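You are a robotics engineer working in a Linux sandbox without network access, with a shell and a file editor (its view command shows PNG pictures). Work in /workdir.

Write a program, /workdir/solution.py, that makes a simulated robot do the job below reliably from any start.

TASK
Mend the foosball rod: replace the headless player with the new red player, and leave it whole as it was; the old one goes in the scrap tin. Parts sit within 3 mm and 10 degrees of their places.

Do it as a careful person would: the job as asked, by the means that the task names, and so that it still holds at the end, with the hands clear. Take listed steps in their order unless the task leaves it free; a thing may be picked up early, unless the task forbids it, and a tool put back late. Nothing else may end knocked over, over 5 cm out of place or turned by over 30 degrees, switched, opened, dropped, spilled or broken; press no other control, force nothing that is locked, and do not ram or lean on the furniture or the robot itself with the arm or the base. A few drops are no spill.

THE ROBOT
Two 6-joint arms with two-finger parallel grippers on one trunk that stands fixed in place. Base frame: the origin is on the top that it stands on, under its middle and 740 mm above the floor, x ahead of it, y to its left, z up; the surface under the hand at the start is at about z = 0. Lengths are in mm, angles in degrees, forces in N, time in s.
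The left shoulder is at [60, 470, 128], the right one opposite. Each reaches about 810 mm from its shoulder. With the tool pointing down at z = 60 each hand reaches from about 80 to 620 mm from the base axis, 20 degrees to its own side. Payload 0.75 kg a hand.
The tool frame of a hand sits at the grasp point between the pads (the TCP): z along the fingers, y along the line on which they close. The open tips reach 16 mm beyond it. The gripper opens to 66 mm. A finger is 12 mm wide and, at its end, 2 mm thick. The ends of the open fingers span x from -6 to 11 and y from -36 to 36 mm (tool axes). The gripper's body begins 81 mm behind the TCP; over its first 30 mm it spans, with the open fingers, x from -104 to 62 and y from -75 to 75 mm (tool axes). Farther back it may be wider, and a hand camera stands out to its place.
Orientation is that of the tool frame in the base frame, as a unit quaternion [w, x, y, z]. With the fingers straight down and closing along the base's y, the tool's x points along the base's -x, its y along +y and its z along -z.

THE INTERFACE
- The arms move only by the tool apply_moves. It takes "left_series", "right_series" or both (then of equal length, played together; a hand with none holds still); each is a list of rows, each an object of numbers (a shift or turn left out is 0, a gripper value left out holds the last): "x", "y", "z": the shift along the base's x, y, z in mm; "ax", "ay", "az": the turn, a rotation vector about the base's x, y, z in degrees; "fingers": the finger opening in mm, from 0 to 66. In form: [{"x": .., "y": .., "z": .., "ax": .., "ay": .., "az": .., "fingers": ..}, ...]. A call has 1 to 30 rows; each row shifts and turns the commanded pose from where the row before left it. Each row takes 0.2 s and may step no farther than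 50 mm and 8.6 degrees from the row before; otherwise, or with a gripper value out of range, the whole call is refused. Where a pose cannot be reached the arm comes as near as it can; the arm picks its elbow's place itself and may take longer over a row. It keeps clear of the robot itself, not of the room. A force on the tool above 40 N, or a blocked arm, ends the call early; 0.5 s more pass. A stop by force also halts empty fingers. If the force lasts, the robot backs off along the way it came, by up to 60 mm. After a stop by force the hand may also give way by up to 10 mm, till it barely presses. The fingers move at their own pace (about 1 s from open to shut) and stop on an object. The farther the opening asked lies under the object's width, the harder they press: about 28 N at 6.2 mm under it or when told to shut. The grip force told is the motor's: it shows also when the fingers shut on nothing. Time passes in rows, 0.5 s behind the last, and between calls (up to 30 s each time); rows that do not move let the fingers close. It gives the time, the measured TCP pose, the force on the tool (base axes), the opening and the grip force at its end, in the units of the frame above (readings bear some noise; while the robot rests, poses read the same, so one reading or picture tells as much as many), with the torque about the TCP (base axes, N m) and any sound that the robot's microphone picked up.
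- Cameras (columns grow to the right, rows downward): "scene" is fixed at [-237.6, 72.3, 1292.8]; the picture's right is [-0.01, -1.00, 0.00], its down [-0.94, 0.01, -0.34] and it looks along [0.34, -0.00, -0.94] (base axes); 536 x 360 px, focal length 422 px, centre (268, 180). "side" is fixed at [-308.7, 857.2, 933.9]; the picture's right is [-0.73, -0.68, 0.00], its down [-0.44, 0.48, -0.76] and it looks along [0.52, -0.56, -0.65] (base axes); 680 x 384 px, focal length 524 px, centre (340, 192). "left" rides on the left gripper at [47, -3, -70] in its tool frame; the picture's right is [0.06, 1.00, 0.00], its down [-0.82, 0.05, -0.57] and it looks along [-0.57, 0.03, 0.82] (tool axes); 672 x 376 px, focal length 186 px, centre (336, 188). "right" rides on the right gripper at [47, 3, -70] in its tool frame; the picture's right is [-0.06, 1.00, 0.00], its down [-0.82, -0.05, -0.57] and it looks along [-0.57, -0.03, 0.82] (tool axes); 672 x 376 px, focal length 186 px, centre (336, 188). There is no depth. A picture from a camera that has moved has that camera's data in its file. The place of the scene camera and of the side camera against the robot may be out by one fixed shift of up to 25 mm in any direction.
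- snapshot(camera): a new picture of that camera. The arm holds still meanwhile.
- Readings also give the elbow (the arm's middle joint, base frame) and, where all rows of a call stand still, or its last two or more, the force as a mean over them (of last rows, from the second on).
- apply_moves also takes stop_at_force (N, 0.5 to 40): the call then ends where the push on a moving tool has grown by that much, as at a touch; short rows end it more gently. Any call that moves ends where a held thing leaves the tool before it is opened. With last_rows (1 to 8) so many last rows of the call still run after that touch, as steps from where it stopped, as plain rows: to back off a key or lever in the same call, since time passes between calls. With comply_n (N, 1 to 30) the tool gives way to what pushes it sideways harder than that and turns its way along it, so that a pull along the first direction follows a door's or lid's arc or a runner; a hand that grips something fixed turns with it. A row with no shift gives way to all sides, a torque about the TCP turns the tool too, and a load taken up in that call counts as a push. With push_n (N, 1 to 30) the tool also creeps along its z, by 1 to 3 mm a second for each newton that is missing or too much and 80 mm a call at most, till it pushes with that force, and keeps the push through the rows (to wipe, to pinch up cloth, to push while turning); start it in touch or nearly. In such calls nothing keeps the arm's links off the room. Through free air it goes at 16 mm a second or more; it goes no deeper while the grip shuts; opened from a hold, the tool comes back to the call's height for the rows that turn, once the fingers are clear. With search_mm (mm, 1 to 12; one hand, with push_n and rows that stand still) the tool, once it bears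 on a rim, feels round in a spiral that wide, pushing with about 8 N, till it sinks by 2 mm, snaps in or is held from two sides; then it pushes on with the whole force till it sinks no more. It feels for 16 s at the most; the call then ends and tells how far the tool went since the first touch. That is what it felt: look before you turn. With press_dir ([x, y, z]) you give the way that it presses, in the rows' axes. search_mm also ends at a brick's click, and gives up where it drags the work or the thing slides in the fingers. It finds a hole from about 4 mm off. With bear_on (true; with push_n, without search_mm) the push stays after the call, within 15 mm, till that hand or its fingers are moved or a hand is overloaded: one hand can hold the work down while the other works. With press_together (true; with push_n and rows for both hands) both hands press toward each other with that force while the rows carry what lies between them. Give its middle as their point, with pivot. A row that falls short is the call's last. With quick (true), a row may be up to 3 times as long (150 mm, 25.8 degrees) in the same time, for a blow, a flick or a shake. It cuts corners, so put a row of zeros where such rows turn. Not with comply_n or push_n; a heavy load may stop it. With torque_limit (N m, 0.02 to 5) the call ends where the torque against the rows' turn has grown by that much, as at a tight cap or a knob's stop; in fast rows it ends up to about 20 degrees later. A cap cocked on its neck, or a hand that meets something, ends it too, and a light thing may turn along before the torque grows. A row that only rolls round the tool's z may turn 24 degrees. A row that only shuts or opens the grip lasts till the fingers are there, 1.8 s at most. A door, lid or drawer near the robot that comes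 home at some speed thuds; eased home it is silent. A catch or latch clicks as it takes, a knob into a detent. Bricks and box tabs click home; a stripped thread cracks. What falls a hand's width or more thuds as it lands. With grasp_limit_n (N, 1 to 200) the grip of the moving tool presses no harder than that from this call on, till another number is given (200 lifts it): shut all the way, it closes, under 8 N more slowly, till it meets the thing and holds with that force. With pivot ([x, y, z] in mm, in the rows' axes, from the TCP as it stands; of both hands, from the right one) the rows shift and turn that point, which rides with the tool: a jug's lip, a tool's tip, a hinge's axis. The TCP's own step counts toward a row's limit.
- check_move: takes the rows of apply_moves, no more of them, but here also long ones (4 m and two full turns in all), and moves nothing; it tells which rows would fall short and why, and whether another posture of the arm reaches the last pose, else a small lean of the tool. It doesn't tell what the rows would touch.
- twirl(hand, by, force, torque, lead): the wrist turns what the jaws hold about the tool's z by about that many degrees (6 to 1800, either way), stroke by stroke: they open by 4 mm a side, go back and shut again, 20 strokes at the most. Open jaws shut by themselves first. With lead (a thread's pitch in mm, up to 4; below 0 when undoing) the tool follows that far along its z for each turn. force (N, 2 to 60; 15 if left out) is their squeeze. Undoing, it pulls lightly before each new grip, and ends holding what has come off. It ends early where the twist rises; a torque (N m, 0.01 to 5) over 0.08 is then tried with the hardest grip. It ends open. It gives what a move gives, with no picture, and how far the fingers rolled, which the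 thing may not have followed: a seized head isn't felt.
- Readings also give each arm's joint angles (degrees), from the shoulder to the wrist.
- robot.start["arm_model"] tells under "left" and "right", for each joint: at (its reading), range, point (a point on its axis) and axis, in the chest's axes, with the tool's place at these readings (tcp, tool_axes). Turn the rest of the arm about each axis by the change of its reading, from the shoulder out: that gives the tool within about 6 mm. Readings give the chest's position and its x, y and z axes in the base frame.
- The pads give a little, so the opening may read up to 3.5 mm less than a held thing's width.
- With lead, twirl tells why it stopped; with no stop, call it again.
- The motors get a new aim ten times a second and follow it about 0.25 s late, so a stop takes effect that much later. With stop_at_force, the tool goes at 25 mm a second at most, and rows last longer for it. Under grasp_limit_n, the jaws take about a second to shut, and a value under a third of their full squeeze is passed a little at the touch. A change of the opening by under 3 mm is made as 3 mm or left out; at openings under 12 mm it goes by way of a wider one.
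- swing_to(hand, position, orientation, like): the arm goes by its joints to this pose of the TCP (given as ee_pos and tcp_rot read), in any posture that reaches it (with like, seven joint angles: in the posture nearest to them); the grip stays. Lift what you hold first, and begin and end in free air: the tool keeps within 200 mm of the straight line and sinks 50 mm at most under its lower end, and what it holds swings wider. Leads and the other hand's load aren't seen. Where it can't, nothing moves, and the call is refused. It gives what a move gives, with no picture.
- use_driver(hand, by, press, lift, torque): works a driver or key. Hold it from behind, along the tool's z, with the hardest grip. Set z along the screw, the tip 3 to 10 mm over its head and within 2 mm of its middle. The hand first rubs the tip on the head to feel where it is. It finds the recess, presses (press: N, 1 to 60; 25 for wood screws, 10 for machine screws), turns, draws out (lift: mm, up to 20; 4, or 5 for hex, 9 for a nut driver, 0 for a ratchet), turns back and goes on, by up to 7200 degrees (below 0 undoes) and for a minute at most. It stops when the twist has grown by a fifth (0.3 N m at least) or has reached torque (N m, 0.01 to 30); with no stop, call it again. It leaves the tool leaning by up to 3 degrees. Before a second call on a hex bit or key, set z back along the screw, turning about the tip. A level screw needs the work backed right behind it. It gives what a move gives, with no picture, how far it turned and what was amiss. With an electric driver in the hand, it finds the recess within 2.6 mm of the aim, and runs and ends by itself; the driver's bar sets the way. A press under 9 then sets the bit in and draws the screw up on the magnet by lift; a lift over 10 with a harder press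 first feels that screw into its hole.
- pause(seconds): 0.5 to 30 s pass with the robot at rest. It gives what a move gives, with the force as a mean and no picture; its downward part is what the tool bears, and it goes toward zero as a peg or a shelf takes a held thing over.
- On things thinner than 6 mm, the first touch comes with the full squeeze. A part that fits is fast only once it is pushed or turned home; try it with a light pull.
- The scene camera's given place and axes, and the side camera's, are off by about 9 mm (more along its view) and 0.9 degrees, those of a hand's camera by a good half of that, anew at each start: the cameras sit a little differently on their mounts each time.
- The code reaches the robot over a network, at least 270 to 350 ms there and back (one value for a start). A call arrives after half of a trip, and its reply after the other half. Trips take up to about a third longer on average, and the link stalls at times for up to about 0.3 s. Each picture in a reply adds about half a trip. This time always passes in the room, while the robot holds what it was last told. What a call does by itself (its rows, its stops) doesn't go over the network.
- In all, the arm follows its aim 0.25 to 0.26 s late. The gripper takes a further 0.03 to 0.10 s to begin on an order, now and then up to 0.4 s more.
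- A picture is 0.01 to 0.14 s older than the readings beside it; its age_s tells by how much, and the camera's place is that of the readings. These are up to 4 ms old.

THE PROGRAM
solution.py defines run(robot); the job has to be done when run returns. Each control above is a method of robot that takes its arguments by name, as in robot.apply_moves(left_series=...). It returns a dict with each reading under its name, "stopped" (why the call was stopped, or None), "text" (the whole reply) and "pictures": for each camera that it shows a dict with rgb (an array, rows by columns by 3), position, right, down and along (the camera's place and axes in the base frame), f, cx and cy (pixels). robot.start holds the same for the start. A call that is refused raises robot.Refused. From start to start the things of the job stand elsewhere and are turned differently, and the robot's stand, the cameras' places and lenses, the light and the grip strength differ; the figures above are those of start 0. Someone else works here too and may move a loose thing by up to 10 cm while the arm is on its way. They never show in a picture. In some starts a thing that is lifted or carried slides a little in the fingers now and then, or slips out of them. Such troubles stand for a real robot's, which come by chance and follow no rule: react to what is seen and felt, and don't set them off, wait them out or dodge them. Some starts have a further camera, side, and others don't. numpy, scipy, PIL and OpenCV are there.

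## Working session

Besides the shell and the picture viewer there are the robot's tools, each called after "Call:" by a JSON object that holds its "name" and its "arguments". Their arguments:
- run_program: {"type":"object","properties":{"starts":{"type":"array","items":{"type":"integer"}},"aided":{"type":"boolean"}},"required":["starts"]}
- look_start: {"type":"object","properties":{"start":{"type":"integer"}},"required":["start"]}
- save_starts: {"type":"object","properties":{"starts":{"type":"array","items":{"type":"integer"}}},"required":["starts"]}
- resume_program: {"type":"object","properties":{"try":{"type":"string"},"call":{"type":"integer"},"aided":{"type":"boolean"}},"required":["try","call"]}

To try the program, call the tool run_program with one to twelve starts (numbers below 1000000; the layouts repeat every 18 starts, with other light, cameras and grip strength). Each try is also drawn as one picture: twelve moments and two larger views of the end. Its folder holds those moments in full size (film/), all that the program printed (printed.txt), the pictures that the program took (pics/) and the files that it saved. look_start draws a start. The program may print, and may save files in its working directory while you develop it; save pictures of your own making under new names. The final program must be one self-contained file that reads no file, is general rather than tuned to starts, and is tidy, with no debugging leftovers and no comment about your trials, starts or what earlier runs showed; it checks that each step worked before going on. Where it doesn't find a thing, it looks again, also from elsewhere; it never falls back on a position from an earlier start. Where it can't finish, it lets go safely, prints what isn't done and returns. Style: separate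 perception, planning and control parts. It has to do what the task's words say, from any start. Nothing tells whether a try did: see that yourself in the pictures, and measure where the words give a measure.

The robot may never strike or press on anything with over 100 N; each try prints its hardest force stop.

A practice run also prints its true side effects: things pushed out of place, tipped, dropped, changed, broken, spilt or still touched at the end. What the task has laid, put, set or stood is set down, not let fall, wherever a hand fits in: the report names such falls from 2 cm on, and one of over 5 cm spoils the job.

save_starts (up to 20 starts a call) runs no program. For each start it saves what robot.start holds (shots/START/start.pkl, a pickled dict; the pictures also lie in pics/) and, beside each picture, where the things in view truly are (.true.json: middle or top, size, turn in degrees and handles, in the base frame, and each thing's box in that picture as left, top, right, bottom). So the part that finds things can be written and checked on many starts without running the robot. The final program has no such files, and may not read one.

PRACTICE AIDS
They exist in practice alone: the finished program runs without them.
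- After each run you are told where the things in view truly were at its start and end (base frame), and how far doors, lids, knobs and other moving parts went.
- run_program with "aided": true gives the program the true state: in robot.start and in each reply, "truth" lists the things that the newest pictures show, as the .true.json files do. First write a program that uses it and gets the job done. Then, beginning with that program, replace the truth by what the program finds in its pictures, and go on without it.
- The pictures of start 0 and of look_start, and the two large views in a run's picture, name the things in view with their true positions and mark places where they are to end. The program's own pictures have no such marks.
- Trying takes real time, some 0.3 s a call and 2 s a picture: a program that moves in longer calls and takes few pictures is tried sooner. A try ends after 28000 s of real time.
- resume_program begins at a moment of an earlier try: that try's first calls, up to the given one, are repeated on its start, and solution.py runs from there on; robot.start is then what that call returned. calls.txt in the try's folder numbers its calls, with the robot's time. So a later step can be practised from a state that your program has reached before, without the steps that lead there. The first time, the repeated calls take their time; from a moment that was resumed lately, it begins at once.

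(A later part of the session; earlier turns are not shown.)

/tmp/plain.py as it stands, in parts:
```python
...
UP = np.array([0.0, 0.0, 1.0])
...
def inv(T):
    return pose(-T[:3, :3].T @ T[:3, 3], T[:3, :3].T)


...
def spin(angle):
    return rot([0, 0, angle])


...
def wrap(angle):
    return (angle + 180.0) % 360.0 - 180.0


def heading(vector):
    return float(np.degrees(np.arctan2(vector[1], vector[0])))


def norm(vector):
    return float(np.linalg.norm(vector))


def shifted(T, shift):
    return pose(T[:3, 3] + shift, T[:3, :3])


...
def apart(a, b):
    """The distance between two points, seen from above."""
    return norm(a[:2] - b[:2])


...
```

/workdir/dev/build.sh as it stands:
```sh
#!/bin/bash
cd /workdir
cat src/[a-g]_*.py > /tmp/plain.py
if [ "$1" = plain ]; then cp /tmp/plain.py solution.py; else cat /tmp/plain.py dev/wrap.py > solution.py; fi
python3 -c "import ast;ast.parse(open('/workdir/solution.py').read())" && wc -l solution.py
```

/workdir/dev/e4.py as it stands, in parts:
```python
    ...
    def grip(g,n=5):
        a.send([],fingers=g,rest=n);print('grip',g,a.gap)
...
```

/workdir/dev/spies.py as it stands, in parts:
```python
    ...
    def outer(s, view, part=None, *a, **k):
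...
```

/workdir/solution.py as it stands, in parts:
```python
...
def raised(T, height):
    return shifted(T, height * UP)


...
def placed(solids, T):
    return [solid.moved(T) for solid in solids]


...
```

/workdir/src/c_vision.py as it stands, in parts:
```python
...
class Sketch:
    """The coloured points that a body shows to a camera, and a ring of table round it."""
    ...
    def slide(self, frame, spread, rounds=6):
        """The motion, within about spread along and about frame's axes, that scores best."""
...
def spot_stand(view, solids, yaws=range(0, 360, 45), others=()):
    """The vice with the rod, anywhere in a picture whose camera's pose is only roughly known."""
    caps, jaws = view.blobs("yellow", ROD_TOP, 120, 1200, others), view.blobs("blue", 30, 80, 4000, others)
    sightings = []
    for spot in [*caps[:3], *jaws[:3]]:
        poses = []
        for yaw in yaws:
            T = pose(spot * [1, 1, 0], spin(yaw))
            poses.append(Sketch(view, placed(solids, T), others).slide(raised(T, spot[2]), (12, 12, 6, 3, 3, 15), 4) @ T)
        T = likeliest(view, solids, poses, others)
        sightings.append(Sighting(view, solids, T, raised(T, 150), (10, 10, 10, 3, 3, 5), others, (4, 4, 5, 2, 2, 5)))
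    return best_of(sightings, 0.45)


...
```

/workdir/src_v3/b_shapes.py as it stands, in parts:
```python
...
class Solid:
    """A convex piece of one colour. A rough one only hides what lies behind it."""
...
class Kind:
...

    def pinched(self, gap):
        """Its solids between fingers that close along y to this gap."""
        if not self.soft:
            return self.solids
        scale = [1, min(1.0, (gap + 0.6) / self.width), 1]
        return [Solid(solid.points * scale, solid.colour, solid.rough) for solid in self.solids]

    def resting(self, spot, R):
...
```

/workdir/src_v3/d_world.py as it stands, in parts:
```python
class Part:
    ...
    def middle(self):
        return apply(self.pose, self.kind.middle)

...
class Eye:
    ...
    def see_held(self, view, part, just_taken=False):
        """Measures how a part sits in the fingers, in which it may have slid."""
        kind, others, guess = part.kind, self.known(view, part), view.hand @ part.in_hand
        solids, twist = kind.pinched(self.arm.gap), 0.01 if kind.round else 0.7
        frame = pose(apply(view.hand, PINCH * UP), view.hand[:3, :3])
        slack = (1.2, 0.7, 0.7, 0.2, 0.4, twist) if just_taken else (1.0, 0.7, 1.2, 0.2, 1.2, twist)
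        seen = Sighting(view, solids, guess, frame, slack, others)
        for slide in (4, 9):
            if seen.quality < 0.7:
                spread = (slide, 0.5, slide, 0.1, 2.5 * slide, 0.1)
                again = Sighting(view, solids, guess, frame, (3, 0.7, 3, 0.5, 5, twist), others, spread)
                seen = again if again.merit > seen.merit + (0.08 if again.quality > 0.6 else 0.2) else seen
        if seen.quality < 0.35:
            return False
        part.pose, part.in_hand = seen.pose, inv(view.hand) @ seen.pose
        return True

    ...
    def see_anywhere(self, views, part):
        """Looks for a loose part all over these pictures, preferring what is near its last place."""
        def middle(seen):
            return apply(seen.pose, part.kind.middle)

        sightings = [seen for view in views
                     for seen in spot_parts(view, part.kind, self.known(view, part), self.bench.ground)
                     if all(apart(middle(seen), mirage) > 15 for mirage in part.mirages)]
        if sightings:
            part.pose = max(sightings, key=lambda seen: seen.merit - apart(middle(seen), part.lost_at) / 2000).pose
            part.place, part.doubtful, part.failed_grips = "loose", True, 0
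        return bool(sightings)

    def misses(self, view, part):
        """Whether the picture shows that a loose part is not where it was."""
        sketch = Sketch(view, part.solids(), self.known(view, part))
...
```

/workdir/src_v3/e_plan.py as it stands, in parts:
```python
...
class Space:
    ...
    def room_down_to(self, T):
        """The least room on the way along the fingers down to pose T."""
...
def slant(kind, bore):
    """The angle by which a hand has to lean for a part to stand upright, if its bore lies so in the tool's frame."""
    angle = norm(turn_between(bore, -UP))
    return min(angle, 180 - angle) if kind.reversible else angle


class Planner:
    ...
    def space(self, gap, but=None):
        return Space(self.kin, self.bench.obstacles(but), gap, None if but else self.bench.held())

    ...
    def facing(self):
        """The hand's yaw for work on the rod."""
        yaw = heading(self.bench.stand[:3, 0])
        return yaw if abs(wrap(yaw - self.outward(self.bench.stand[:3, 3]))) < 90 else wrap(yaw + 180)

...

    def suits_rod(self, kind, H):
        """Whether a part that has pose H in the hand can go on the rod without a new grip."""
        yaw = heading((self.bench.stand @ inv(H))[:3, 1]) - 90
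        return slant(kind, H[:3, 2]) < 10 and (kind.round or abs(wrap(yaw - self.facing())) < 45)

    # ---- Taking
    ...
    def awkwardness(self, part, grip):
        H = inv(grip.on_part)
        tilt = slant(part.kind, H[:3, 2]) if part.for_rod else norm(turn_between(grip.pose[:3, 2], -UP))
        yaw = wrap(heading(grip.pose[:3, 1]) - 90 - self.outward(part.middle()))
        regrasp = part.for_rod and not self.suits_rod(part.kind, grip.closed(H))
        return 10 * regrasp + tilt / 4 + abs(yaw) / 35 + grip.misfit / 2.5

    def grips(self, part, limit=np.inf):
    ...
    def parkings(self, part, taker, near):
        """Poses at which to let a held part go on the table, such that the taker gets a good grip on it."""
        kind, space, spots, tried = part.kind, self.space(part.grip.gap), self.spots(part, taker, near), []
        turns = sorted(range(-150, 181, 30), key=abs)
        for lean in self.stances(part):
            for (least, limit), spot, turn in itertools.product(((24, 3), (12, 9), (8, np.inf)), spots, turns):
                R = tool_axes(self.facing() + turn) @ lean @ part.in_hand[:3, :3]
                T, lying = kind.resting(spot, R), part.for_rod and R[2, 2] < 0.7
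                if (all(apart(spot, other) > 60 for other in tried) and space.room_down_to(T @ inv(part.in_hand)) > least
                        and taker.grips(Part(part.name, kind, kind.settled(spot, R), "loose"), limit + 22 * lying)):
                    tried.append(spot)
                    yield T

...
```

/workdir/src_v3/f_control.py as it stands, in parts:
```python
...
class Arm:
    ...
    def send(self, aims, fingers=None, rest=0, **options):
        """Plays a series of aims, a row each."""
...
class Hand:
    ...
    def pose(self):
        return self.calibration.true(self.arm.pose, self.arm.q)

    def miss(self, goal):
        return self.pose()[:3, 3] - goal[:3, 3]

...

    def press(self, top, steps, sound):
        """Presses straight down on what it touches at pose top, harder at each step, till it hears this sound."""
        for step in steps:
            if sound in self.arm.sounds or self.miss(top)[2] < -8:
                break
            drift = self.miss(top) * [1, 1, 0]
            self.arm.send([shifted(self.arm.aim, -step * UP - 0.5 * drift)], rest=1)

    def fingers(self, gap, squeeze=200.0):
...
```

```bash
cd /workdir; cat src/g_job.py; cat dev/wrap.py dev/spies.py
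```

```text
# ======================================================================
# The job
# ======================================================================

class Worker:
    """One arm with its camera, and the steps that it can do."""

    HIGH, MIDDLE, LOW = (320, 290), (220, 290, 170), (130, 170, 230, 290)  # heights of lookouts

    def __init__(self, robot, side, bench):
        self.bench, self.arm = bench, Arm(robot, side)
        self.calibration = Calibration(self.arm.kin)
        self.eye = Eye(robot, self.arm, self.calibration, bench)
        self.planner = Planner(self.arm.kin, bench)
        self.hand = Hand(self.arm, self.calibration, self.planner)
        self.home, self.opening = pose(self.arm.kin.shoulder + [230, 0, 195], tool_axes(0)), 66.0

    def reach(self, goal):
        """Goes to a pose if there is a way, and tells whether there is. Empty fingers open."""
        try:
            self.hand.travel(goal, fingers=None if self.bench.held() else 66)
        except NoWay:
            return False
        return True

    def go_home(self):
        if not any(self.reach(shifted(self.home, shift)) for shift in ([0, 0, 0], [-40, -60, 0], [-40, 60, 0])):
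            raise Setback("the arm finds no way home")

    # ---- Looking for things

    def visit(self, lookouts):
        """Stops at each of these lookouts that the arm can get to."""
        return (lookout for lookout in lookouts if lookout is not None and self.reach(lookout))

    def find_stand(self, guesses, first):
        """Looks at the stand from several sides, which calibrates the hand. Returns the pictures."""
        planner, eye, lower = self.planner, self.eye, () if first else (230, 170)
        lookouts = itertools.chain(planner.lookouts(guesses, self.HIGH + lower, (0, 40, -40)),
                                   planner.lookouts(planner.all_over(), self.HIGH))
        for _ in self.visit(lookouts):
            views = [eye.snapshot()]
            if eye.meet_stand(views[0], first):
                lookouts = (planner.lookout(self.bench.stand[:3, 3], [planner.facing() + turn], (z, 290, 230, 170))
                            for turn, z in ((-45, 300), (90, 320), (45, 295), (0, 285)))
                views += [eye.look(rough=True) for _ in self.visit(lookouts)]
                if sum(view.anchored for view in views[1:]) >= 2:
                    return views
                self.calibration.restart(self.bench.stand[:3, 3])
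        raise Trouble("the rod is nowhere to be seen")

    def roam(self, last, spot):
        """Stops at lookouts round a place, where the fixed cameras hint at what spot finds, and all over."""
        planner = self.planner
        yield from self.visit(planner.lookouts(last, self.MIDDLE, (0, 80, -80)))
        self.go_home()
        yield from self.visit(planner.lookouts(self.eye.hints(spot)[:4], self.MIDDLE))
        yield from self.visit(planner.lookouts(planner.all_over(), self.MIDDLE))

    def find_tin(self):
        last = [] if self.bench.tin is None else [self.bench.tin[:3, 3]]
        stops = self.roam(last, lambda view, others: [spot_tin(view, others)])
        return any(self.eye.see_tin([self.eye.look()]) for _ in stops)

    def find(self, part):
        """Looks for a lost part, on the rod too if it was lost there."""
        eye, bench, part.place = self.eye, self.bench, None
        if not part.doubtful:
            part.lost_at = part.middle()
        by_rod = bench.from_rod(part.lost_at) < 50
        lookouts = self.planner.lookouts([bench.stand[:3, 3]] if by_rod else [], self.HIGH[::-1], (-20, 50))
        stops = self.roam([part.lost_at], lambda view, others: spot_parts(view, part.kind, others, bench.ground))
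        for _ in itertools.chain(self.visit(lookouts), stops):
            view = eye.look()
            if by_rod and view.anchored and eye.see_topmost(view, part) or eye.see_anywhere([view], part):
                return True
        return False

    def examine(self, part):
        """Looks from close by at a part that was seen from afar."""
        spot = part.middle()
        for _ in self.visit(self.planner.lookouts([spot], self.LOW, (0, 60))):
            if self.eye.see_anywhere([self.eye.look()], part) and apart(part.middle(), spot) < 30:
                part.doubtful = False
                return
        part.mirages.append(spot)
        if apart(part.middle(), spot) < 30:
            part.place = None

    # ---- Taking and letting go

    def take(self, part, grip):
        """Closes the fingers on a part."""
        hand, eye, kind = self.hand, self.eye, part.kind
        on_rod, planned, tips = part.place == "rod", part.pose, apply(grip.pose, TIP * UP)[2]

        def aim(first=False):
            view = eye.look()
            seen = eye.see_on_rod(view, part, [planned[2, 3]]) if on_rod else eye.see_in_place(view, part)
            if not seen and (first or not on_rod and eye.misses(view, part)):
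                part.place = None
                raise Setback("it is not where it was")
            change = step_between(planned, part.pose)
            if norm(change[:3]) > 14 or norm(change[3:]) > 12:
                raise Setback("it has moved")
            return grip.pose if on_rod else part.pose @ grip.on_part

        self.opening = grip.gap
        part.failed_grips += 1
        hand.travel(backed(grip.pose, (ROD_TOP + 30 if on_rod else HOVER) - tips), fingers=grip.gap)
        goal = aim(first=True)
        if not on_rod:
            hand.move(backed(goal, part.heights()[1] + 5 - tips), 12)
            goal = aim()
        hand.move(goal, 12 if on_rod else 6)
        goal = aim()
        for allowed in (2.5, 4):
            if norm(hand.miss(goal)) > allowed:
                hand.move(goal, 4)
        if norm(hand.miss(goal)) > 4.5:
            raise Setback("the fingers do not get round it")
        in_hand = grip.closed(inv(hand.pose()) @ part.pose)
        if kind.reversible and in_hand[2, 2] > 0:
            in_hand = in_hand @ pose(kind.height * UP, rot([180, 0, 0]))
        hand.fingers(0, 7.0 if kind.soft and not on_rod else 200.0)
        if not (-10 if kind.soft else -3.5) < self.arm.gap - grip.width < 1.5:
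            raise Setback("the fingers have missed it")
        part.grip, part.in_hand, part.place, part.failed_grips = grip, in_hand, "hand", 0
        eye.see_held(eye.snapshot(), part, just_taken=True)

    def check_held(self, view, part):
        """Makes sure that a part is still held, and tells whether the picture shows how."""
        if not self.hand.holds():
            raise Setback("it has slipped out")
        return self.eye.see_held(view, part)

    def lift(self, part):
        self.hand.rise()
        seen = self.check_held(self.eye.look(), part)
        self.hand.rise()
        return seen

    def let_go(self, part):
        self.hand.fingers(self.opening)
        part.pose, part.place = self.hand.pose() @ part.in_hand, None
        self.hand.rise()

    def recover(self):
        """Finds out whether something is still held, and gets the hand into free air."""
        self.arm.send([], rest=2)
        held = self.bench.held()
        if held and not self.hand.holds():
            self.let_go(held)
        elif not held:
            self.hand.fingers(self.opening)
        self.hand.rise()

    # ---- Delivering: each of these tells whether the part has got there

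    def set_down(self, part, T):
        self.hand.touch_down(T @ inv(part.in_hand), 10)
        self.let_go(part)
        part.pose, part.place = part.kind.settled(self.bench.ground(part.middle()), part.pose[:3, :3]), "loose"
        return self.eye.see_in_place(self.eye.look(), part) or self.find(part)

    def lower(self, part):
        """Lets the held part go on whatever lies right under it."""
        over_rod = self.bench.from_rod(part.middle()) < 20
        ground = self.bench.next_seat() if over_rod else self.bench.ground(part.middle())[2]
        with suppress(Setback):
            goal = self.planner.over_rod(raised(self.hand.pose(), ground - part.heights()[0]))
            self.hand.move(goal, 5, stop_at_force=12)
        self.let_go(part)

    def look_down(self, part):
        """Looks at where the held part is to go, and makes sure that it is still held as planned."""
        view, planned = self.eye.look(), part.in_hand
        self.check_held(view, part)
        slide = step_between(planned, part.in_hand)
        if norm(slide[:3]) > 6 or norm(slide[3:]) > 6:
            raise Setback("it has slid in the fingers")
        return view

    def park(self, part, taker=None):
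        """Stands the held part on the table, for this arm or another to take again."""
        self.lift(part)
        for T in itertools.islice(self.planner.parkings(part, (taker or self).planner, part.middle()), 8):
            if self.reach(backed(T @ inv(part.in_hand), HOVER)):
                if self.eye.sees_bare(self.look_down(part), T, part.kind):
                    return self.set_down(part, T) and part.place == "loose"
                self.bench.taken.append(T[:3, 3])
        raise Trouble(f"there is no room on the table for the {part.name}")

    def scrap(self, part):
        """Sets the held part down in the tin."""
        eye, bench = self.eye, self.bench
        self.lift(part)
        for height in (130, HOVER):
            T, tin = self.planner.scrapping(part), bench.tin
            self.hand.travel(backed(T @ inv(part.in_hand), height))
            if not (eye.see_tin_in_place(self.look_down(part)) or self.find_tin()):
                raise Trouble("the scrap tin is nowhere to be seen")
            if apart(tin[:3, 3], bench.tin[:3, 3]) > (30 if height > HOVER else 8):
                raise Setback("the tin has moved")
        found = self.set_down(part, T)
        for _ in self.visit(self.planner.lookouts([bench.tin[:3, 3]], self.LOW)):
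            if eye.see_tin([eye.look()]):
                break
        return found and bench.in_tin(part.middle())

    def fit(self, part):
        """Threads the held part on the rod and lowers it to its seat."""
        hand, eye, planner, seat = self.hand, self.eye, self.planner, self.bench.next_seat()
        self.arm.sounds = ""
        if not hand.threaded():
            if not (self.lift(part) and planner.suits_rod(part.kind, part.in_hand)):
                self.park(part)
                return False
            self.thread(part)
        goal = planner.over_rod(planner.at_rod(part, seat))
        hand.touch_down(goal, 1.5 + goal[2, 3] - planner.over_rod(raised(goal, -5))[2, 3])
        self.let_go(part)
        found = eye.see_topmost(eye.look(), part) or self.find(part)
        return found and part.place == "rod" and part.pose[2, 3] < seat + (8 if part.kind is CAP else 4)

    def thread(self, part):
        """Gets the end of the rod into the bore of the held part."""
        hand, eye, planner = self.hand, self.eye, self.planner
        hand.travel(planner.at_rod(part, ROD_TOP + 24))
        for attempt, (x, y) in enumerate([(0, 0), (0, 0), (0, 0), (1.2, 0), (-1.2, 0), (0, 1.2), (0, -1.2)]):
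            if not (self.check_held(eye.look(), part) and planner.suits_rod(part.kind, part.in_hand)):
                raise Setback("it has slid in the fingers")
            end = shifted(planner.at_rod(part, ROD_TOP), [x, y, 0])
            for z in (14, 8, 3):
                hand.move(raised(end, z), 4)
            if apart((hand.pose() @ part.in_hand)[:3, 3], (end @ part.in_hand)[:3, 3]) < min(1.4 + 0.3 * attempt, 2.2):
                for z in (-2, -5, -8):
                    hand.move(raised(end, z), 3, learn=False)
                    if hand.miss(end)[2] - z > 4:
                        break
                self.check_held(eye.snapshot(), part)
                if part.pose[2, 3] < ROD_TOP - 5 and self.bench.from_rod(part.pose[:3, 3]) < 5:
                    return
            hand.move(raised(end, 24), 8)
        raise Setback("it does not go on the rod")

    # ---- Finishing

    def press_home(self, cap):
        """Presses on the cap with the fingertips, and tells whether it has snapped on."""
        hand = self.hand
        if "snap" not in self.arm.sounds:
            place = raised(self.bench.stand, cap.pose[2, 3] + cap.kind.height)[:3, 3]
            top = pose(place, tool_axes(self.planner.facing())) @ pose(-TIP * UP)
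            hand.travel(raised(top, 22), fingers=8)
            self.eye.look()
            for z in (10, 4, 0):
                hand.move(raised(top, z), 4, learn=z > 0)
            hand.press(top, [3] * 15, "snap")
            hand.move(raised(top, 25), learn=False)
        return "snap" in self.arm.sounds

    def inspect(self):
        """Tells whether the rod looks whole."""
        lookouts = self.planner.lookouts([self.bench.stand[:3, 3]], self.HIGH, (30, -50, 70))
        return any(self.eye.look().anchored for _ in self.visit(lookouts))


class Job:
    """Strips the rod down to the headless player, scraps that, and builds the rod up with the new one."""

    def __init__(self, robot):
        sightings = [spot_stand(View(picture), WHOLE_ROD) for picture in robot.start["pictures"].values()]
        self.guesses = [seen.pose for seen in sorted(filter(None, sightings), key=lambda seen: -seen.merit)]
        bench = self.bench = Bench(self.guesses[0] if self.guesses else pose(-1000 * UP))
        self.workers = [Worker(robot, side, bench) for side in ("left", "right")]
        self.main = self.active = self.nearest(bench.stand[:3, 3])

        old = next(part for part in bench.stack if part.kind is HEADLESS)
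        above = bench.stack[bench.stack.index(old) + 1:]
        self.steps = [
            ("find the rod, the tin and the new player", self.survey),
            *((f"take the {part.name} off", partial(self.bring, part, Worker.park)) for part in reversed(above)),
            ("put the headless player in the tin", partial(self.bring, old, Worker.scrap)),
            *((f"put the {part.name} on", partial(self.bring, part, Worker.fit)) for part in [bench.new, *above]),
            ("press the cap home", lambda: self.use(self.main).press_home(above[-1])),
            ("check the rod", lambda: self.use(self.main).inspect())]

    def do(self):
        while self.steps:
            self.persist(*self.steps[0])
            self.steps.pop(0)

    def persist(self, name, step, attempts=14):
        """Repeats a step till it says that it is done, and gets the hand clear after each setback."""
        shaken = False
        for _ in range(attempts):
            try:
                if shaken:
                    self.active.recover()
                shaken = False
                if step():
                    return
            except Setback as setback:
                print(f"Trying again to {name}, as {setback}.")
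                shaken = True
        raise Trouble(f"the tries to {name} keep failing")

    def nearest(self, spot):
        return min(self.workers, key=lambda worker: worker.planner.distance(spot))

    def both(self, first):
        return sorted(self.workers, key=lambda worker: worker is not first)

    def use(self, worker):
        """Gets a worker ready, and the other one out of its way."""
        if worker is not self.active:
            self.active.go_home()
            self.active = worker
        if not worker.calibration.sights:
            worker.find_stand([self.bench.stand[:3, 3]], first=False)
        return worker

    def survey(self):
        bench, main = self.bench, self.main
        views = main.find_stand([guess[:3, 3] for guess in self.guesses], first=True)
        bench.move_stand(main.calibration.recentre() @ bench.stand)
        views = [main.eye.place_camera(view) for view in (*views, main.eye.first)]
        if not (main.eye.see_tin(views[:-1]) or any(self.use(worker).find_tin() for worker in self.both(main))):
            raise Trouble("the scrap tin is nowhere to be seen")
        bench.chart(views)
        main.eye.see_anywhere(views, bench.new)
        self.locate(bench.new, main)
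        return True

    def locate(self, part, worker):
        """Makes sure of where a part is, with this worker's camera if it reaches there."""
        for _ in range(16):
            if part.place is None:
                if not any(self.use(seeker).find(part) for seeker in self.both(self.active)):
                    break
            elif part.doubtful:
                spot = part.middle()
                self.use(worker if worker.planner.distance(spot) < 620 else self.nearest(spot)).examine(part)
            else:
                return
        raise Trouble(f"the {part.name} is nowhere to be seen")

    def bring(self, part, deliver):
        """Takes a part and delivers it. What only the other arm can reach, that one hands over on the table."""
        worker = self.main if part.for_rod else self.nearest(self.bench.tin[:3, 3])
        if part.place != "hand":
            self.locate(part, worker)
            takers = self.both(worker if part.place == "loose" else self.main)
            options = ((taker, grip) for taker in takers for grip in taker.planner.grips(part)[:6])
            options = list(itertools.islice(options, part.failed_grips + 1))
            if not options:
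                if not part.for_rod and self.bench.in_tin(part.middle()):
                    return True
                raise Trouble(f"no hand has room to take the {part.name}")
            taker, grip = options[part.failed_grips % len(options)]
            self.use(taker).take(part, grip)
        if self.active is worker:
            return deliver(worker, part)
        self.active.park(part, worker)
        return False

    def withdraw(self):
        """Sets down what is still held, and takes the hand away."""
        worker, held = self.active, self.bench.held
        with suppress(Trouble):
            self.persist("set the held part down", lambda: not held() or worker.park(held()), attempts=3)
        with suppress(Setback):
            if held():
                worker.lower(held())
        with suppress(Setback):
            worker.hand.rise()
            worker.go_home()


def run(robot):
    job = Job(robot)
    try:
        job.do()
    except (Trouble, robot.Refused) as trouble:
        print(f"Stopped, as {trouble}. Not done: {'; '.join(name for name, _ in job.steps)}.")
    with suppress(robot.Refused):
        job.withdraw()


# ---- DEV WRAPPER ----
import pickle as _pickle, time as _time, traceback as _tb
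np.set_printoptions(precision=1, suppress=True, linewidth=200)
_LOG, _TR = [], []
_STATE = {"t": 0.0, "n": 0}


def _trace(*a):
    line = f"[{_STATE['n']:3d} {_STATE['t']:6.1f} c{_time.process_time():5.0f}] " + " ".join(str(x) for x in a)
    _TR.append(line)
    if _STATE.get("echo"):
        print(line)
    else:
        with open("trace.txt", "a") as f:
            f.write(line + "\n")


def _P(T):
    return f"{T[:3, 3]} yaw {heading(T[:3, 0]):.1f} tilt {np.degrees(np.arccos(np.clip(abs(T[2, 2]), 0, 1))):.1f}"


class _Recorder:
    def __init__(self, robot):
        self._r, self.start, self.Refused = robot, robot.start, robot.Refused
        _LOG.append(("start", {}, robot.start))

    def __getattr__(self, name):
        def call(**k):
            try:
                reply = getattr(self._r, name)(**k)
            except self.Refused as e:
                _LOG.append((name, k, {"refused": str(e)}))
                _trace("REFUSED", name, e)
                raise
            _LOG.append((name, k, reply))
            _STATE["n"] += 1
            _STATE["t"] = reply.get("time_s", _STATE["t"])
            _STATE["truth"] = reply.get("truth", _STATE.get("truth"))
            if reply.get("stopped"):
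                _trace("STOPPED", reply["text"][:400])
            for line in reply.get("text", "").splitlines():
                if any(w in line.lower() for w in ("sound", "heard", "thud", "click", "slid", "slip")):
                    _trace("TEXT", line[:200])
            return reply
        return call


def _spy(cls, name, before=None, after=None):
    inner = getattr(cls, name)

    def outer(self, *a, **k):
        if before:
            _trace(f"{name}>", before(self, *a, **k))
        try:
            r = inner(self, *a, **k)
        except (Setback, Trouble) as e:
            _trace(f"{name}! {type(e).__name__}", e)
            raise
        if after:
            _trace(f"{name}<", after(self, r, *a, **k))
        return r
    setattr(cls, name, outer)


exec(open("/workdir/dev/spies.py").read())
_plain_run = run


def run(robot):
    try:
        _plain_run(robot if _STATE.get("echo") else _Recorder(robot))
    except Exception:
        print(_tb.format_exc()[-1500:])
    finally:
        if not _STATE.get("echo"):
            _pickle.dump(_LOG, open("log.pkl", "wb"))
            _pickle.dump(_VIS, open("vis.pkl", "wb"))
            print("robot time", _STATE["t"], "calls", _STATE["n"], "cpu", round(_time.process_time()))
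for _n in ("take", "park", "scrap", "fit", "find", "examine", "press_home", "thread"):
    _spy(Worker, _n, lambda s, part, *a, **k: f"==== {s.arm.side} {part.name} {part.place} {_P(part.pose)}" + (f" grip {_G(a[0].pose)} gap {a[0].gap:.0f}" if a and isinstance(a[0], Grip) else ""))
_spy(Worker, "recover", lambda s: f"==== {s.arm.side}")
_spy(Worker, "find_stand", lambda s, *a, **k: f"==== {s.arm.side}", lambda s, r, *a, **k: f"mountq {s.eye.mount_quality:.2f}")
def _G(T):
    yaw = wrap(heading(T[:3, 1]) - 90)
    z = spin(-yaw) @ T[:3, 2]
    return f"{T[:3, 3]} y{yaw:.0f} l{np.degrees(np.arctan2(z[0], -z[2])):.0f} r{np.degrees(np.arcsin(z[1])):.0f}"
_spy(Job, "survey", None, lambda s, r: f"stand {_P(s.bench.stand)} tin {_P(s.bench.tin)} new {_P(s.bench.new.pose)}")
_spy(Hand, "move", None, lambda s, r, goal, *a, **k: f"goal {goal[:3,3]} miss {s.miss(goal)} rot {step_between(goal, s.pose())[3:]} F {s.arm.force} gap {s.arm.gap:.1f}")
_spy(Hand, "travel", None, lambda s, r, goal, *a, **k: f"goal {_G(goal)} miss {s.miss(goal)} rot {step_between(goal, s.pose())[3:]} F {s.arm.force} gap {s.arm.gap:.1f}")
_spy(Hand, "fingers", None, lambda s, r, gap, *a, **k: f"{gap} -> {s.arm.gap:.1f} at {s.pose()[:3,3]} F {s.arm.force}")
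_spy(Hand, "press", None, lambda s, r, top, *a, **k: f"miss {s.miss(top)} aim-pose {s.arm.aim[:3,3]-s.arm.pose[:3,3]} F {s.arm.force} sounds {s.arm.sounds}")
_spy(Eye, "see_held", None, lambda s, r, view, part, *a, **k: f"{r} in_hand {part.in_hand[:3,3]} slant {slant(part.kind, part.in_hand[:3,2]):.1f} pose {_P(part.pose)} {_STATE.get('seen')}")
for _n in ("see_on_rod", "see_in_place", "see_anywhere"):
    _spy(Eye, _n, None, lambda s, r, view, part, *a, **k: f"{r} {_P(part.pose)} {_STATE.get('seen')}")
_spy(Eye, "misses", None, lambda s, r, *a, **k: f"{r}")
_spy(Eye, "see_tin_in_place", None, lambda s, r, *a, **k: f"{r} {_P(s.bench.tin)} {_STATE.get('seen')}")
_spy(Eye, "sees_bare", None, lambda s, r, *a, **k: f"{r}")
_spy(Eye, "meet_stand", None, lambda s, r, *a, **k: f"{r} {_STATE.get('seen')}")
_spy(Eye, "hints", None, lambda s, r, *a, **k: f"{r}")
_spy(Eye, "see_tin", None, lambda s, r, *a, **k: f"{r} {_P(s.bench.tin) if r else ''} {_STATE.get('seen')}")
_anchor = Eye.anchor
def _anchor2(s, view, rough):
    before = view.hand
    _STATE["fit"] = None
    r = _anchor(s, view, rough)
    if _STATE["fit"]:
        _trace("anchor<", r, step_between(before, view.hand), _STATE["fit"])
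    return r
Eye.anchor = _anchor2
_sinit = Sighting.__init__
def _sinit2(s, *a, **k):
    _sinit(s, *a, **k)
    _STATE["seen"] = f"q {s.quality:.2f} sc {s.score:.2f} body {s.body:.2f} shown {s.shown:.2f}"
Sighting.__init__ = _sinit2
_finit = Fit.__init__
def _finit2(s, *a, **k):
    _finit(s, *a, **k)
    _STATE["fit"] = f"q {s.quality:.2f} n {s.count}"
Fit.__init__ = _finit2
_VIS = []
def _keep(name):
    inner = getattr(Eye, name)
    def outer(s, view, part=None, *a, **k):
        v = view[-1] if isinstance(view, list) else view
        rec = dict(n=_STATE["n"], what=name, side=s.arm.side, cam=v.pose.copy(), hand=v.hand.copy(), gap=v.reading[2],
                   stand=s.bench.stand.copy(), tin=s.bench.tin, anchored=v.anchored, name=None,
                   parts=[(p.name, p.place, p.pose.copy()) for p in [*s.bench.stack, s.bench.new]])
        if part is not None:
            rec.update(name=part.name, before=part.pose.copy(), in_hand=None if part.in_hand is None else part.in_hand.copy())
        r = inner(s, view, part, *a, **k) if part is not None else inner(s, view)
        rec.update(ok=r, after=part.pose.copy() if part is not None else s.bench.tin)
        _VIS.append(rec)
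        return r
    setattr(Eye, name, outer)
for _n in ("see_held", "see_on_rod", "see_in_place", "see_anywhere", "see_tin", "see_tin_in_place"):
    _keep(_n)
import os as _os
if _os.path.exists("/workdir/dev/extra.py") and not _STATE.get("noextra"):
    exec(open("/workdir/dev/extra.py").read())
```

```bash
cd /workdir; python3 - <<'EOF'
import re
def sub(path, old, new, count=1):
    s = open(path).read()
    assert s.count(old) >= 1, (path, old)
    assert count != 1 or s.count(old) == 1, (path, old, s.count(old))
    open(path, "w").write(s.replace(old, new))

sub("src/b_shapes.py", '''    def pinched(self, gap):
        """Its solids between fingers that close along y to this gap."""
        if not self.soft:
            return self.solids
        scale = [1, min(1.0, (gap + 0.6) / self.width), 1]
        return [Solid(solid.points * scale, solid.colour, solid.rough) for solid in self.solids]
''', '''    def pinched(self, gap, across):
        """Its solids between fingers that have closed to this gap, along its direction across."""
        if not self.soft:
            return self.solids
        squash = np.eye(3) - max(0.0, 1 - (gap + 0.6) / self.width) * np.outer(across, across)
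        return [Solid(solid.points @ squash, solid.colour, solid.rough) for solid in self.solids]
''')
sub("src/d_world.py", '''        solids, twist = kind.pinched(self.arm.gap), 0.01 if kind.round else 0.7
''', '''        solids, twist = kind.pinched(self.arm.gap, part.in_hand[1, :3]), 0.01 if kind.round else 0.7
''')
sub("src/d_world.py", '''                seen = again if again.merit > seen.merit + (0.08 if again.quality > 0.6 else 0.2) else seen
''', '''                better = again.merit > seen.merit + (0.08 if again.quality > 0.6 else 0.2)
                seen = again if better or seen.quality < 0.35 and again.quality > 0.5 else seen
''')
sub("src/d_world.py", '''        if sightings:
            part.pose = max(sightings, key=lambda seen: seen.merit - apart(middle(seen), part.lost_at) / 2000).pose
            part.place, part.doubtful, part.failed_grips = "loose", True, 0
        return bool(sightings)
''', '''        if sightings:
            T = max(sightings, key=lambda seen: seen.merit - apart(middle(seen), part.lost_at) / 2000).pose
            if part.kind.round and T[2, 2] > 0.7:  # its yaw does not show
                T = pose(T[:3, 3], spin(heading(part.pose[:3, 0])))
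            part.pose, part.place, part.doubtful, part.failed_grips = T, "loose", True, 0
        return bool(sightings)
''')
sub("src/e_plan.py", '''    def suits_rod(self, kind, H):
        """Whether a part that has pose H in the hand can go on the rod without a new grip."""
        yaw = heading((self.bench.stand @ inv(H))[:3, 1]) - 90
        return slant(kind, H[:3, 2]) < 10 and (kind.round or abs(wrap(yaw - self.facing())) < 45)
''', '''    def twist(self, H):
        """How far the hand has to turn from facing the rod for a part that has pose H in it to sit as it did."""
        return abs(wrap(heading((self.bench.stand @ inv(H))[:3, 1]) - 90 - self.facing()))

    def suits_rod(self, kind, H):
        """Whether a part that has pose H in the hand can go on the rod without a new grip."""
        return slant(kind, H[:3, 2]) < 10 and (kind.round or self.twist(H) < 45)
''')
sub("src/e_plan.py", '''        return 10 * regrasp + tilt / 4 + abs(yaw) / 35 + grip.misfit / 2.5
''', '''        twist = min(self.twist(H), 30) * (part.kind.round and part.pose[2, 2] > 0.7)
        return 10 * regrasp + tilt / 4 + abs(yaw) / 35 + grip.misfit / 2.5 + twist / 6
''')
sub("src/f_control.py", '''    def press(self, top, steps, sound):
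        """Presses straight down on what it touches at pose top, harder at each step, till it hears this sound."""
        for step in steps:
            if sound in self.arm.sounds or self.miss(top)[2] < -8:
                break
            drift = self.miss(top) * [1, 1, 0]
            self.arm.send([shifted(self.arm.aim, -step * UP - 0.5 * drift)], rest=1)
''', '''    def press(self, top, sound):
        """Presses straight down on what it touches at pose top, harder at each step, till it hears this sound."""
        for _ in range(20):
            if sound in self.arm.sounds or self.miss(top)[2] < -8:
                break
            last = norm(self.arm.force) > 35  # the robot stops at 40 N, so this step has to do
            drift = self.miss(top) * [1, 1, 0]
            self.arm.send([shifted(self.arm.aim, -(12 if last else 3) * UP - 0.5 * drift)], rest=1)
            if last:
                break
''')
sub("src/g_job.py", '''hand.press(top, [3] * 15, "snap")''', '''hand.press(top, "snap")''')
EOF
grep -h "press<" runs/01[6-9]*/trace.txt | cut -c1-170; cat dev/t23.py; ls dev
```

```text
[269  479.9 c   55] press< miss [-1.1  1.2 -1.2] aim-pose [ 2.3 -1.4 -9.9] F [ 4.2 -5.8 22. ] sounds snap
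[279  480.1 c   61] press< miss [-0.5  1.8 -0.7] aim-pose [ 1.8 -4.4 -9.4] F [ 3.6 -5.9 21.8] sounds snap
[295  531.5 c   57] press< miss [-0.5  1.9  0.1] aim-pose [ 1.1 -2.  -5.4] F [  5.2 -10.7  21.5] sounds snap
[299  532.0 c   47] press< miss [-0.9  1.  -0.6] aim-pose [  3.3   2.2 -11. ] F [ -0.4 -11.9  26.3] sounds snap
[260  450.9 c   48] press< miss [-0.5  1.2  0.3] aim-pose [ 0.7 -1.  -1.6] F [ 6.8 -7.7 17.9] sounds snap
[268  496.9 c   43] press< miss [ 0.3  1.4 -1.2] aim-pose [  0.7  -0.7 -10.9] F [ 1.9 -7.  24.6] sounds snap
[273  483.3 c   48] press< miss [-0.8  1.6 -0.9] aim-pose [  0.3  -3.3 -10.9] F [ 4.9 -4.4 25.2] sounds snap
[309  559.9 c   45] press< miss [ 0.1  1.3 -1.2] aim-pose [  1.6  -0.6 -13.5] F [ 1.9 -8.9 26.4] sounds snap
[280  484.8 c   49] press< miss [-0.8  1.1  0.5] aim-pose [ 1.9 -1.1 -5.3] F [ 4.8 -7.9 20. ] sounds snap
[265  451.5 c   44] press< miss [-1.3  0.1  0.3] aim-pose [  6.   -1.3 -17.3] F [ 1.4 -7.2 35.7] sounds snap
[268  469.2 c   40] press< miss [-0.   0.8 -1.4] aim-pose [ 1.1  2.5 -6.9] F [  2.8 -12.4  21.1] sounds snap
[266  483.2 c   45] press< miss [-0.3  0.9 -0.8] aim-pose [  1.4  -4.2 -13.3] F [ 3.6 -4.7 31.5] sounds snap
[294  526.0 c   45] press< miss [-0.1  1.5 -0.7] aim-pose [  0.7   0.1 -17.3] F [  1.9 -11.3  27.9] sounds snap
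[267  463.8 c   43] press< miss [-2.2  0.8 -1. ] aim-pose [  6.1   0.3 -14.2] F [ 2.  -8.9 28. ] sounds snap
[307  541.8 c   49] press< miss [-0.7  1.  -0.9] aim-pose [ -0.1  -1.9 -12.6] F [ 1.6 -4.3 24.9] sounds snap
exec(open('/workdir/dev/load.py').read())
st=start(0);kins=[Kinematics(st['arm_model'][s],pose(st['chest position'])) for s in ('left','right')]
def G(T):
    yaw = wrap(heading(T[:3, 1]) - 90); z = spin(-yaw) @ T[:3, 2]
    return "(%d %d %d y%d l%d r%d)"%(*T[:3,3],yaw,np.degrees(np.arctan2(z[0], -z[2])),np.degrees(np.arcsin(z[1])))
def grab(p,g):
    H=g.closed(inv(g.pose)@p.pose)
    if p.kind.reversible and H[2,2]>0: H=H@pose(p.kind.height*UP,rot([180,0,0]))
    p.grip,p.in_hand,p.place=g,H,'hand'
def bench_of(s):
    cap,new,tin=truth(s)
    b=Bench(pose([*cap['centre'][:2],0],spin(-90)));b.tin=pose([*tin['top'][:2],0],spin(-90));b.bare[:]=True
    b.new.pose=pose([*new['centre'][:2],0],spin(new['yaw']))@pose([12,0,0]);b.new.place='loose'
    for c,r in (((0,0),70),(tin['top'][:2],100),(new['centre'][:2],45),(cap['centre'][:2],80)):
        b.bare.ravel()[np.linalg.norm(b.cells[:,:2]-c,axis=1)<r]=False
    return b,new
if __name__=='__main__':
  for s in map(int,sys.argv[1:]):
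    t=time.time(); b,new=bench_of(s)
    L,R=[Planner(k,b) for k in kins];line='%2d '%s
    for p in b.stack[:2:-1]:
        g=L.grips(p)[0];grab(p,g);T=next(L.parkings(p,L if p.for_rod else R,b.stand[:3,3]))
        a=raised(g.pose,ROD_TOP+22-p.pose[2,3]);r=L.space(20).route(a,L.kin.solve(a),backed(T@inv(p.in_hand),55))
        p.pose=T;p.place='loose';line+='(%d %d)%d '%(*(T[:2,3]-b.stand[:2,3]),len(r))
    line+='\n   R looks '+' '.join(G(T) if T is not None else '-' for T in [next(R.lookouts([b.stand[:3,3]],(320,290,230,170)))]+[R.lookout(b.stand[:3,3],[R.facing()+t],(z,290,230,170)) for t,z in ((-45,300),(90,320),(45,295),(0,285))])
    g=R.grips(p)[0];grab(p,g);T=R.scrapping(p);line+='\n   R grip '+G(g.pose)+' scrap '+G(T@inv(p.in_hand))+' room %d'%R.space(40).room_down_to(T@inv(p.in_hand))
    p.place='loose';p.pose=T
    gs=L.grips(b.new);line+=' new yaw %d '%new['yaw']+' '.join(G(g.pose)+'r%d c%d'%(L.space(g.gap,but=b.new).room_down_to(g.pose),L.awkwardness(b.new,g)) for g in gs[:2])
    print(line,'%.1fs'%(time.time()-t),flush=True)
base.py
build.sh
cal1.pkl
cal2.pkl
cal3.pkl
calib.py
dbg.py
e1.py
e2.py
e3.py
e4.py
e5.py
fing.py
kin.py
load.py
mont.py
pic.py
replay.py
shapes0.py
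spies.py
t1.py
t10.py
t11.py
t12.py
t13.py
t14.py
t15.py
t16.py
t17.py
t18.py
t19.py
t2.py
t20.py
t21.py
t22.py
t23.py
t24.py
t25.py
t26.py
t27.py
t28.py
t28b.py
t29.py
t3.py
t30.py
t31.py
t32.py
t33.py
t34.py
t35.py
t4.py
t5.py
t6.py
t7.py
t8.py
t9.py
truth.py
vis.py
vis0.py
wrap.py
```

```bash
cd /workdir; export OMP_NUM_THREADS=1 OPENBLAS_NUM_THREADS=1; sed -i 's/norm(self.arm.force) > 35/norm(self.arm.force) > 34/' src/f_control.py; cat dev/load.py | head -30; dev/build.sh plain; awk 'length > 120 {print FILENAME": "FNR": "length}' src/*.py; python3 dev/t23.py 2 4 5 7 9 17
```

```text
import sys,glob,time
sys.path.insert(0,'/workdir/dev')
from mont import mont
from truth import truth
for f in sorted(glob.glob('/workdir/src/[a-y]_*.py'))+['/workdir/dev/dbg.py']:
    exec(compile(open(f).read(),f,'exec'))
def start(s): return pickle.load(open(f'/workdir/shots/{s}/start.pkl','rb'))
def readpose(st,side='left'): return pose(st[side+'_ee_pos'],Rotation.from_quat(np.roll(st[side+'_tcp_rot'],-1)).as_matrix())
2013 solution.py
src/c_vision.py: 319: 121
src/e_plan.py: 291: 121
 2 (75 125)2 (-100 50)3 (125 25)2 (-25 150)2 (-125 -25)3 
   R looks (206 -4 230 y72 l0 r0) (162 22 230 y45 l0 r0) - (249 -9 230 y135 l0 r0) (239 -10 230 y90 l0 r0)
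   R grip (117 73 27 y150 l15 r0) scrap (286 -195 31 y82 l15 r0) room 13 new yaw 160 (178 -14 28 y160 l0 r0)r24 c3 6.8s
 4 (100 75)3 (150 175)2 (125 -25)3 (25 150)2 (-25 -125)2 
   R looks (209 44 170 y73 l0 r0) (209 44 170 y45 l0 r0) - (257 -49 295 y135 l0 r0) (239 40 170 y90 l0 r0)
   R grip (215 25 28 y30 l0 r0) scrap (288 -143 32 y86 l0 r0) room 20 new yaw -19 (107 173 29 y-19 l0 r0)r16 c1 3.8s
 5 (-100 50)3 (125 175)2 (125 50)2 (-50 150)2 (-50 -125)2 
   R looks (206 -4 230 y72 l0 r0) (162 22 230 y45 l0 r0) - (249 -9 230 y135 l0 r0) (239 -10 230 y90 l0 r0)
   R grip (190 -25 28 y120 l0 r0) scrap (286 -192 32 y82 l0 r0) room 19 new yaw 30 (286 209 29 y10 l0 r0)r15 c9 (284 211 28 y30 l0 r-14)r17 c11 4.8s
 7 (100 50)3 (-100 -50)3 (150 150)2 (125 -50)2 (-50 -150)2 
   R looks (188 6 230 y74 l0 r0) (188 6 230 y45 l0 r0) - (257 0 230 y135 l0 r0) (239 0 230 y90 l0 r0)
   R grip (190 50 28 y90 l0 r0) scrap (290 -93 32 y90 l0 r0) room 21 new yaw 1 (488 293 29 y1 l0 r0)r60 c0 4.8s
 9 (75 125)2 (-100 50)2 (125 25)3 (150 200)2 (-50 -125)2 
   R looks (206 -4 230 y72 l0 r0) (162 22 230 y45 l0 r0) - (249 -9 230 y135 l0 r0) (239 -10 230 y90 l0 r0)
   R grip (190 -25 28 y120 l0 r0) scrap (286 -192 32 y82 l0 r0) room 19 new yaw -156 (210 353 29 y-156 l0 r0)r53 c3 5.7s
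17 (100 50)3 (-100 -50)3 (150 125)2 (125 -50)2 (-50 -150)2 
   R looks (188 6 230 y74 l0 r0) (188 6 230 y45 l0 r0) - (257 0 230 y135 l0 r0) (239 0 230 y90 l0 r0)
   R grip (190 50 28 y90 l0 r0) scrap (290 -93 32 y90 l0 r0) room 21 new yaw -25 (225 291 29 y-45 l0 r0)r6 c8 (223 293 28 y-25 l15 r0)r9 c14 5.8s
```

```bash
cd /workdir; python3 - <<'EOF'
def sub(path, old, new):
    s = open(path).read()
    assert s.count(old) == 1, (path, old, s.count(old))
    open(path, "w").write(s.replace(old, new))
sub("src/c_vision.py", '''            poses.append(Sketch(view, placed(solids, T), others).slide(raised(T, spot[2]), (12, 12, 6, 3, 3, 15), 4) @ T)
''', '''            sketch = Sketch(view, placed(solids, T), others)
            poses.append(sketch.slide(raised(T, spot[2]), (12, 12, 6, 3, 3, 15), 4) @ T)
''')
sub("src/e_plan.py", '''                if (all(apart(spot, other) > 60 for other in tried) and space.room_down_to(T @ inv(part.in_hand)) > least
''', '''                if (all(apart(spot, other) > 60 for other in tried)
                        and space.room_down_to(T @ inv(part.in_hand)) > least
''')
EOF
dev/build.sh plain; awk 'length > 120' solution.py | wc -l
```

```text
2015 solution.py
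0
```

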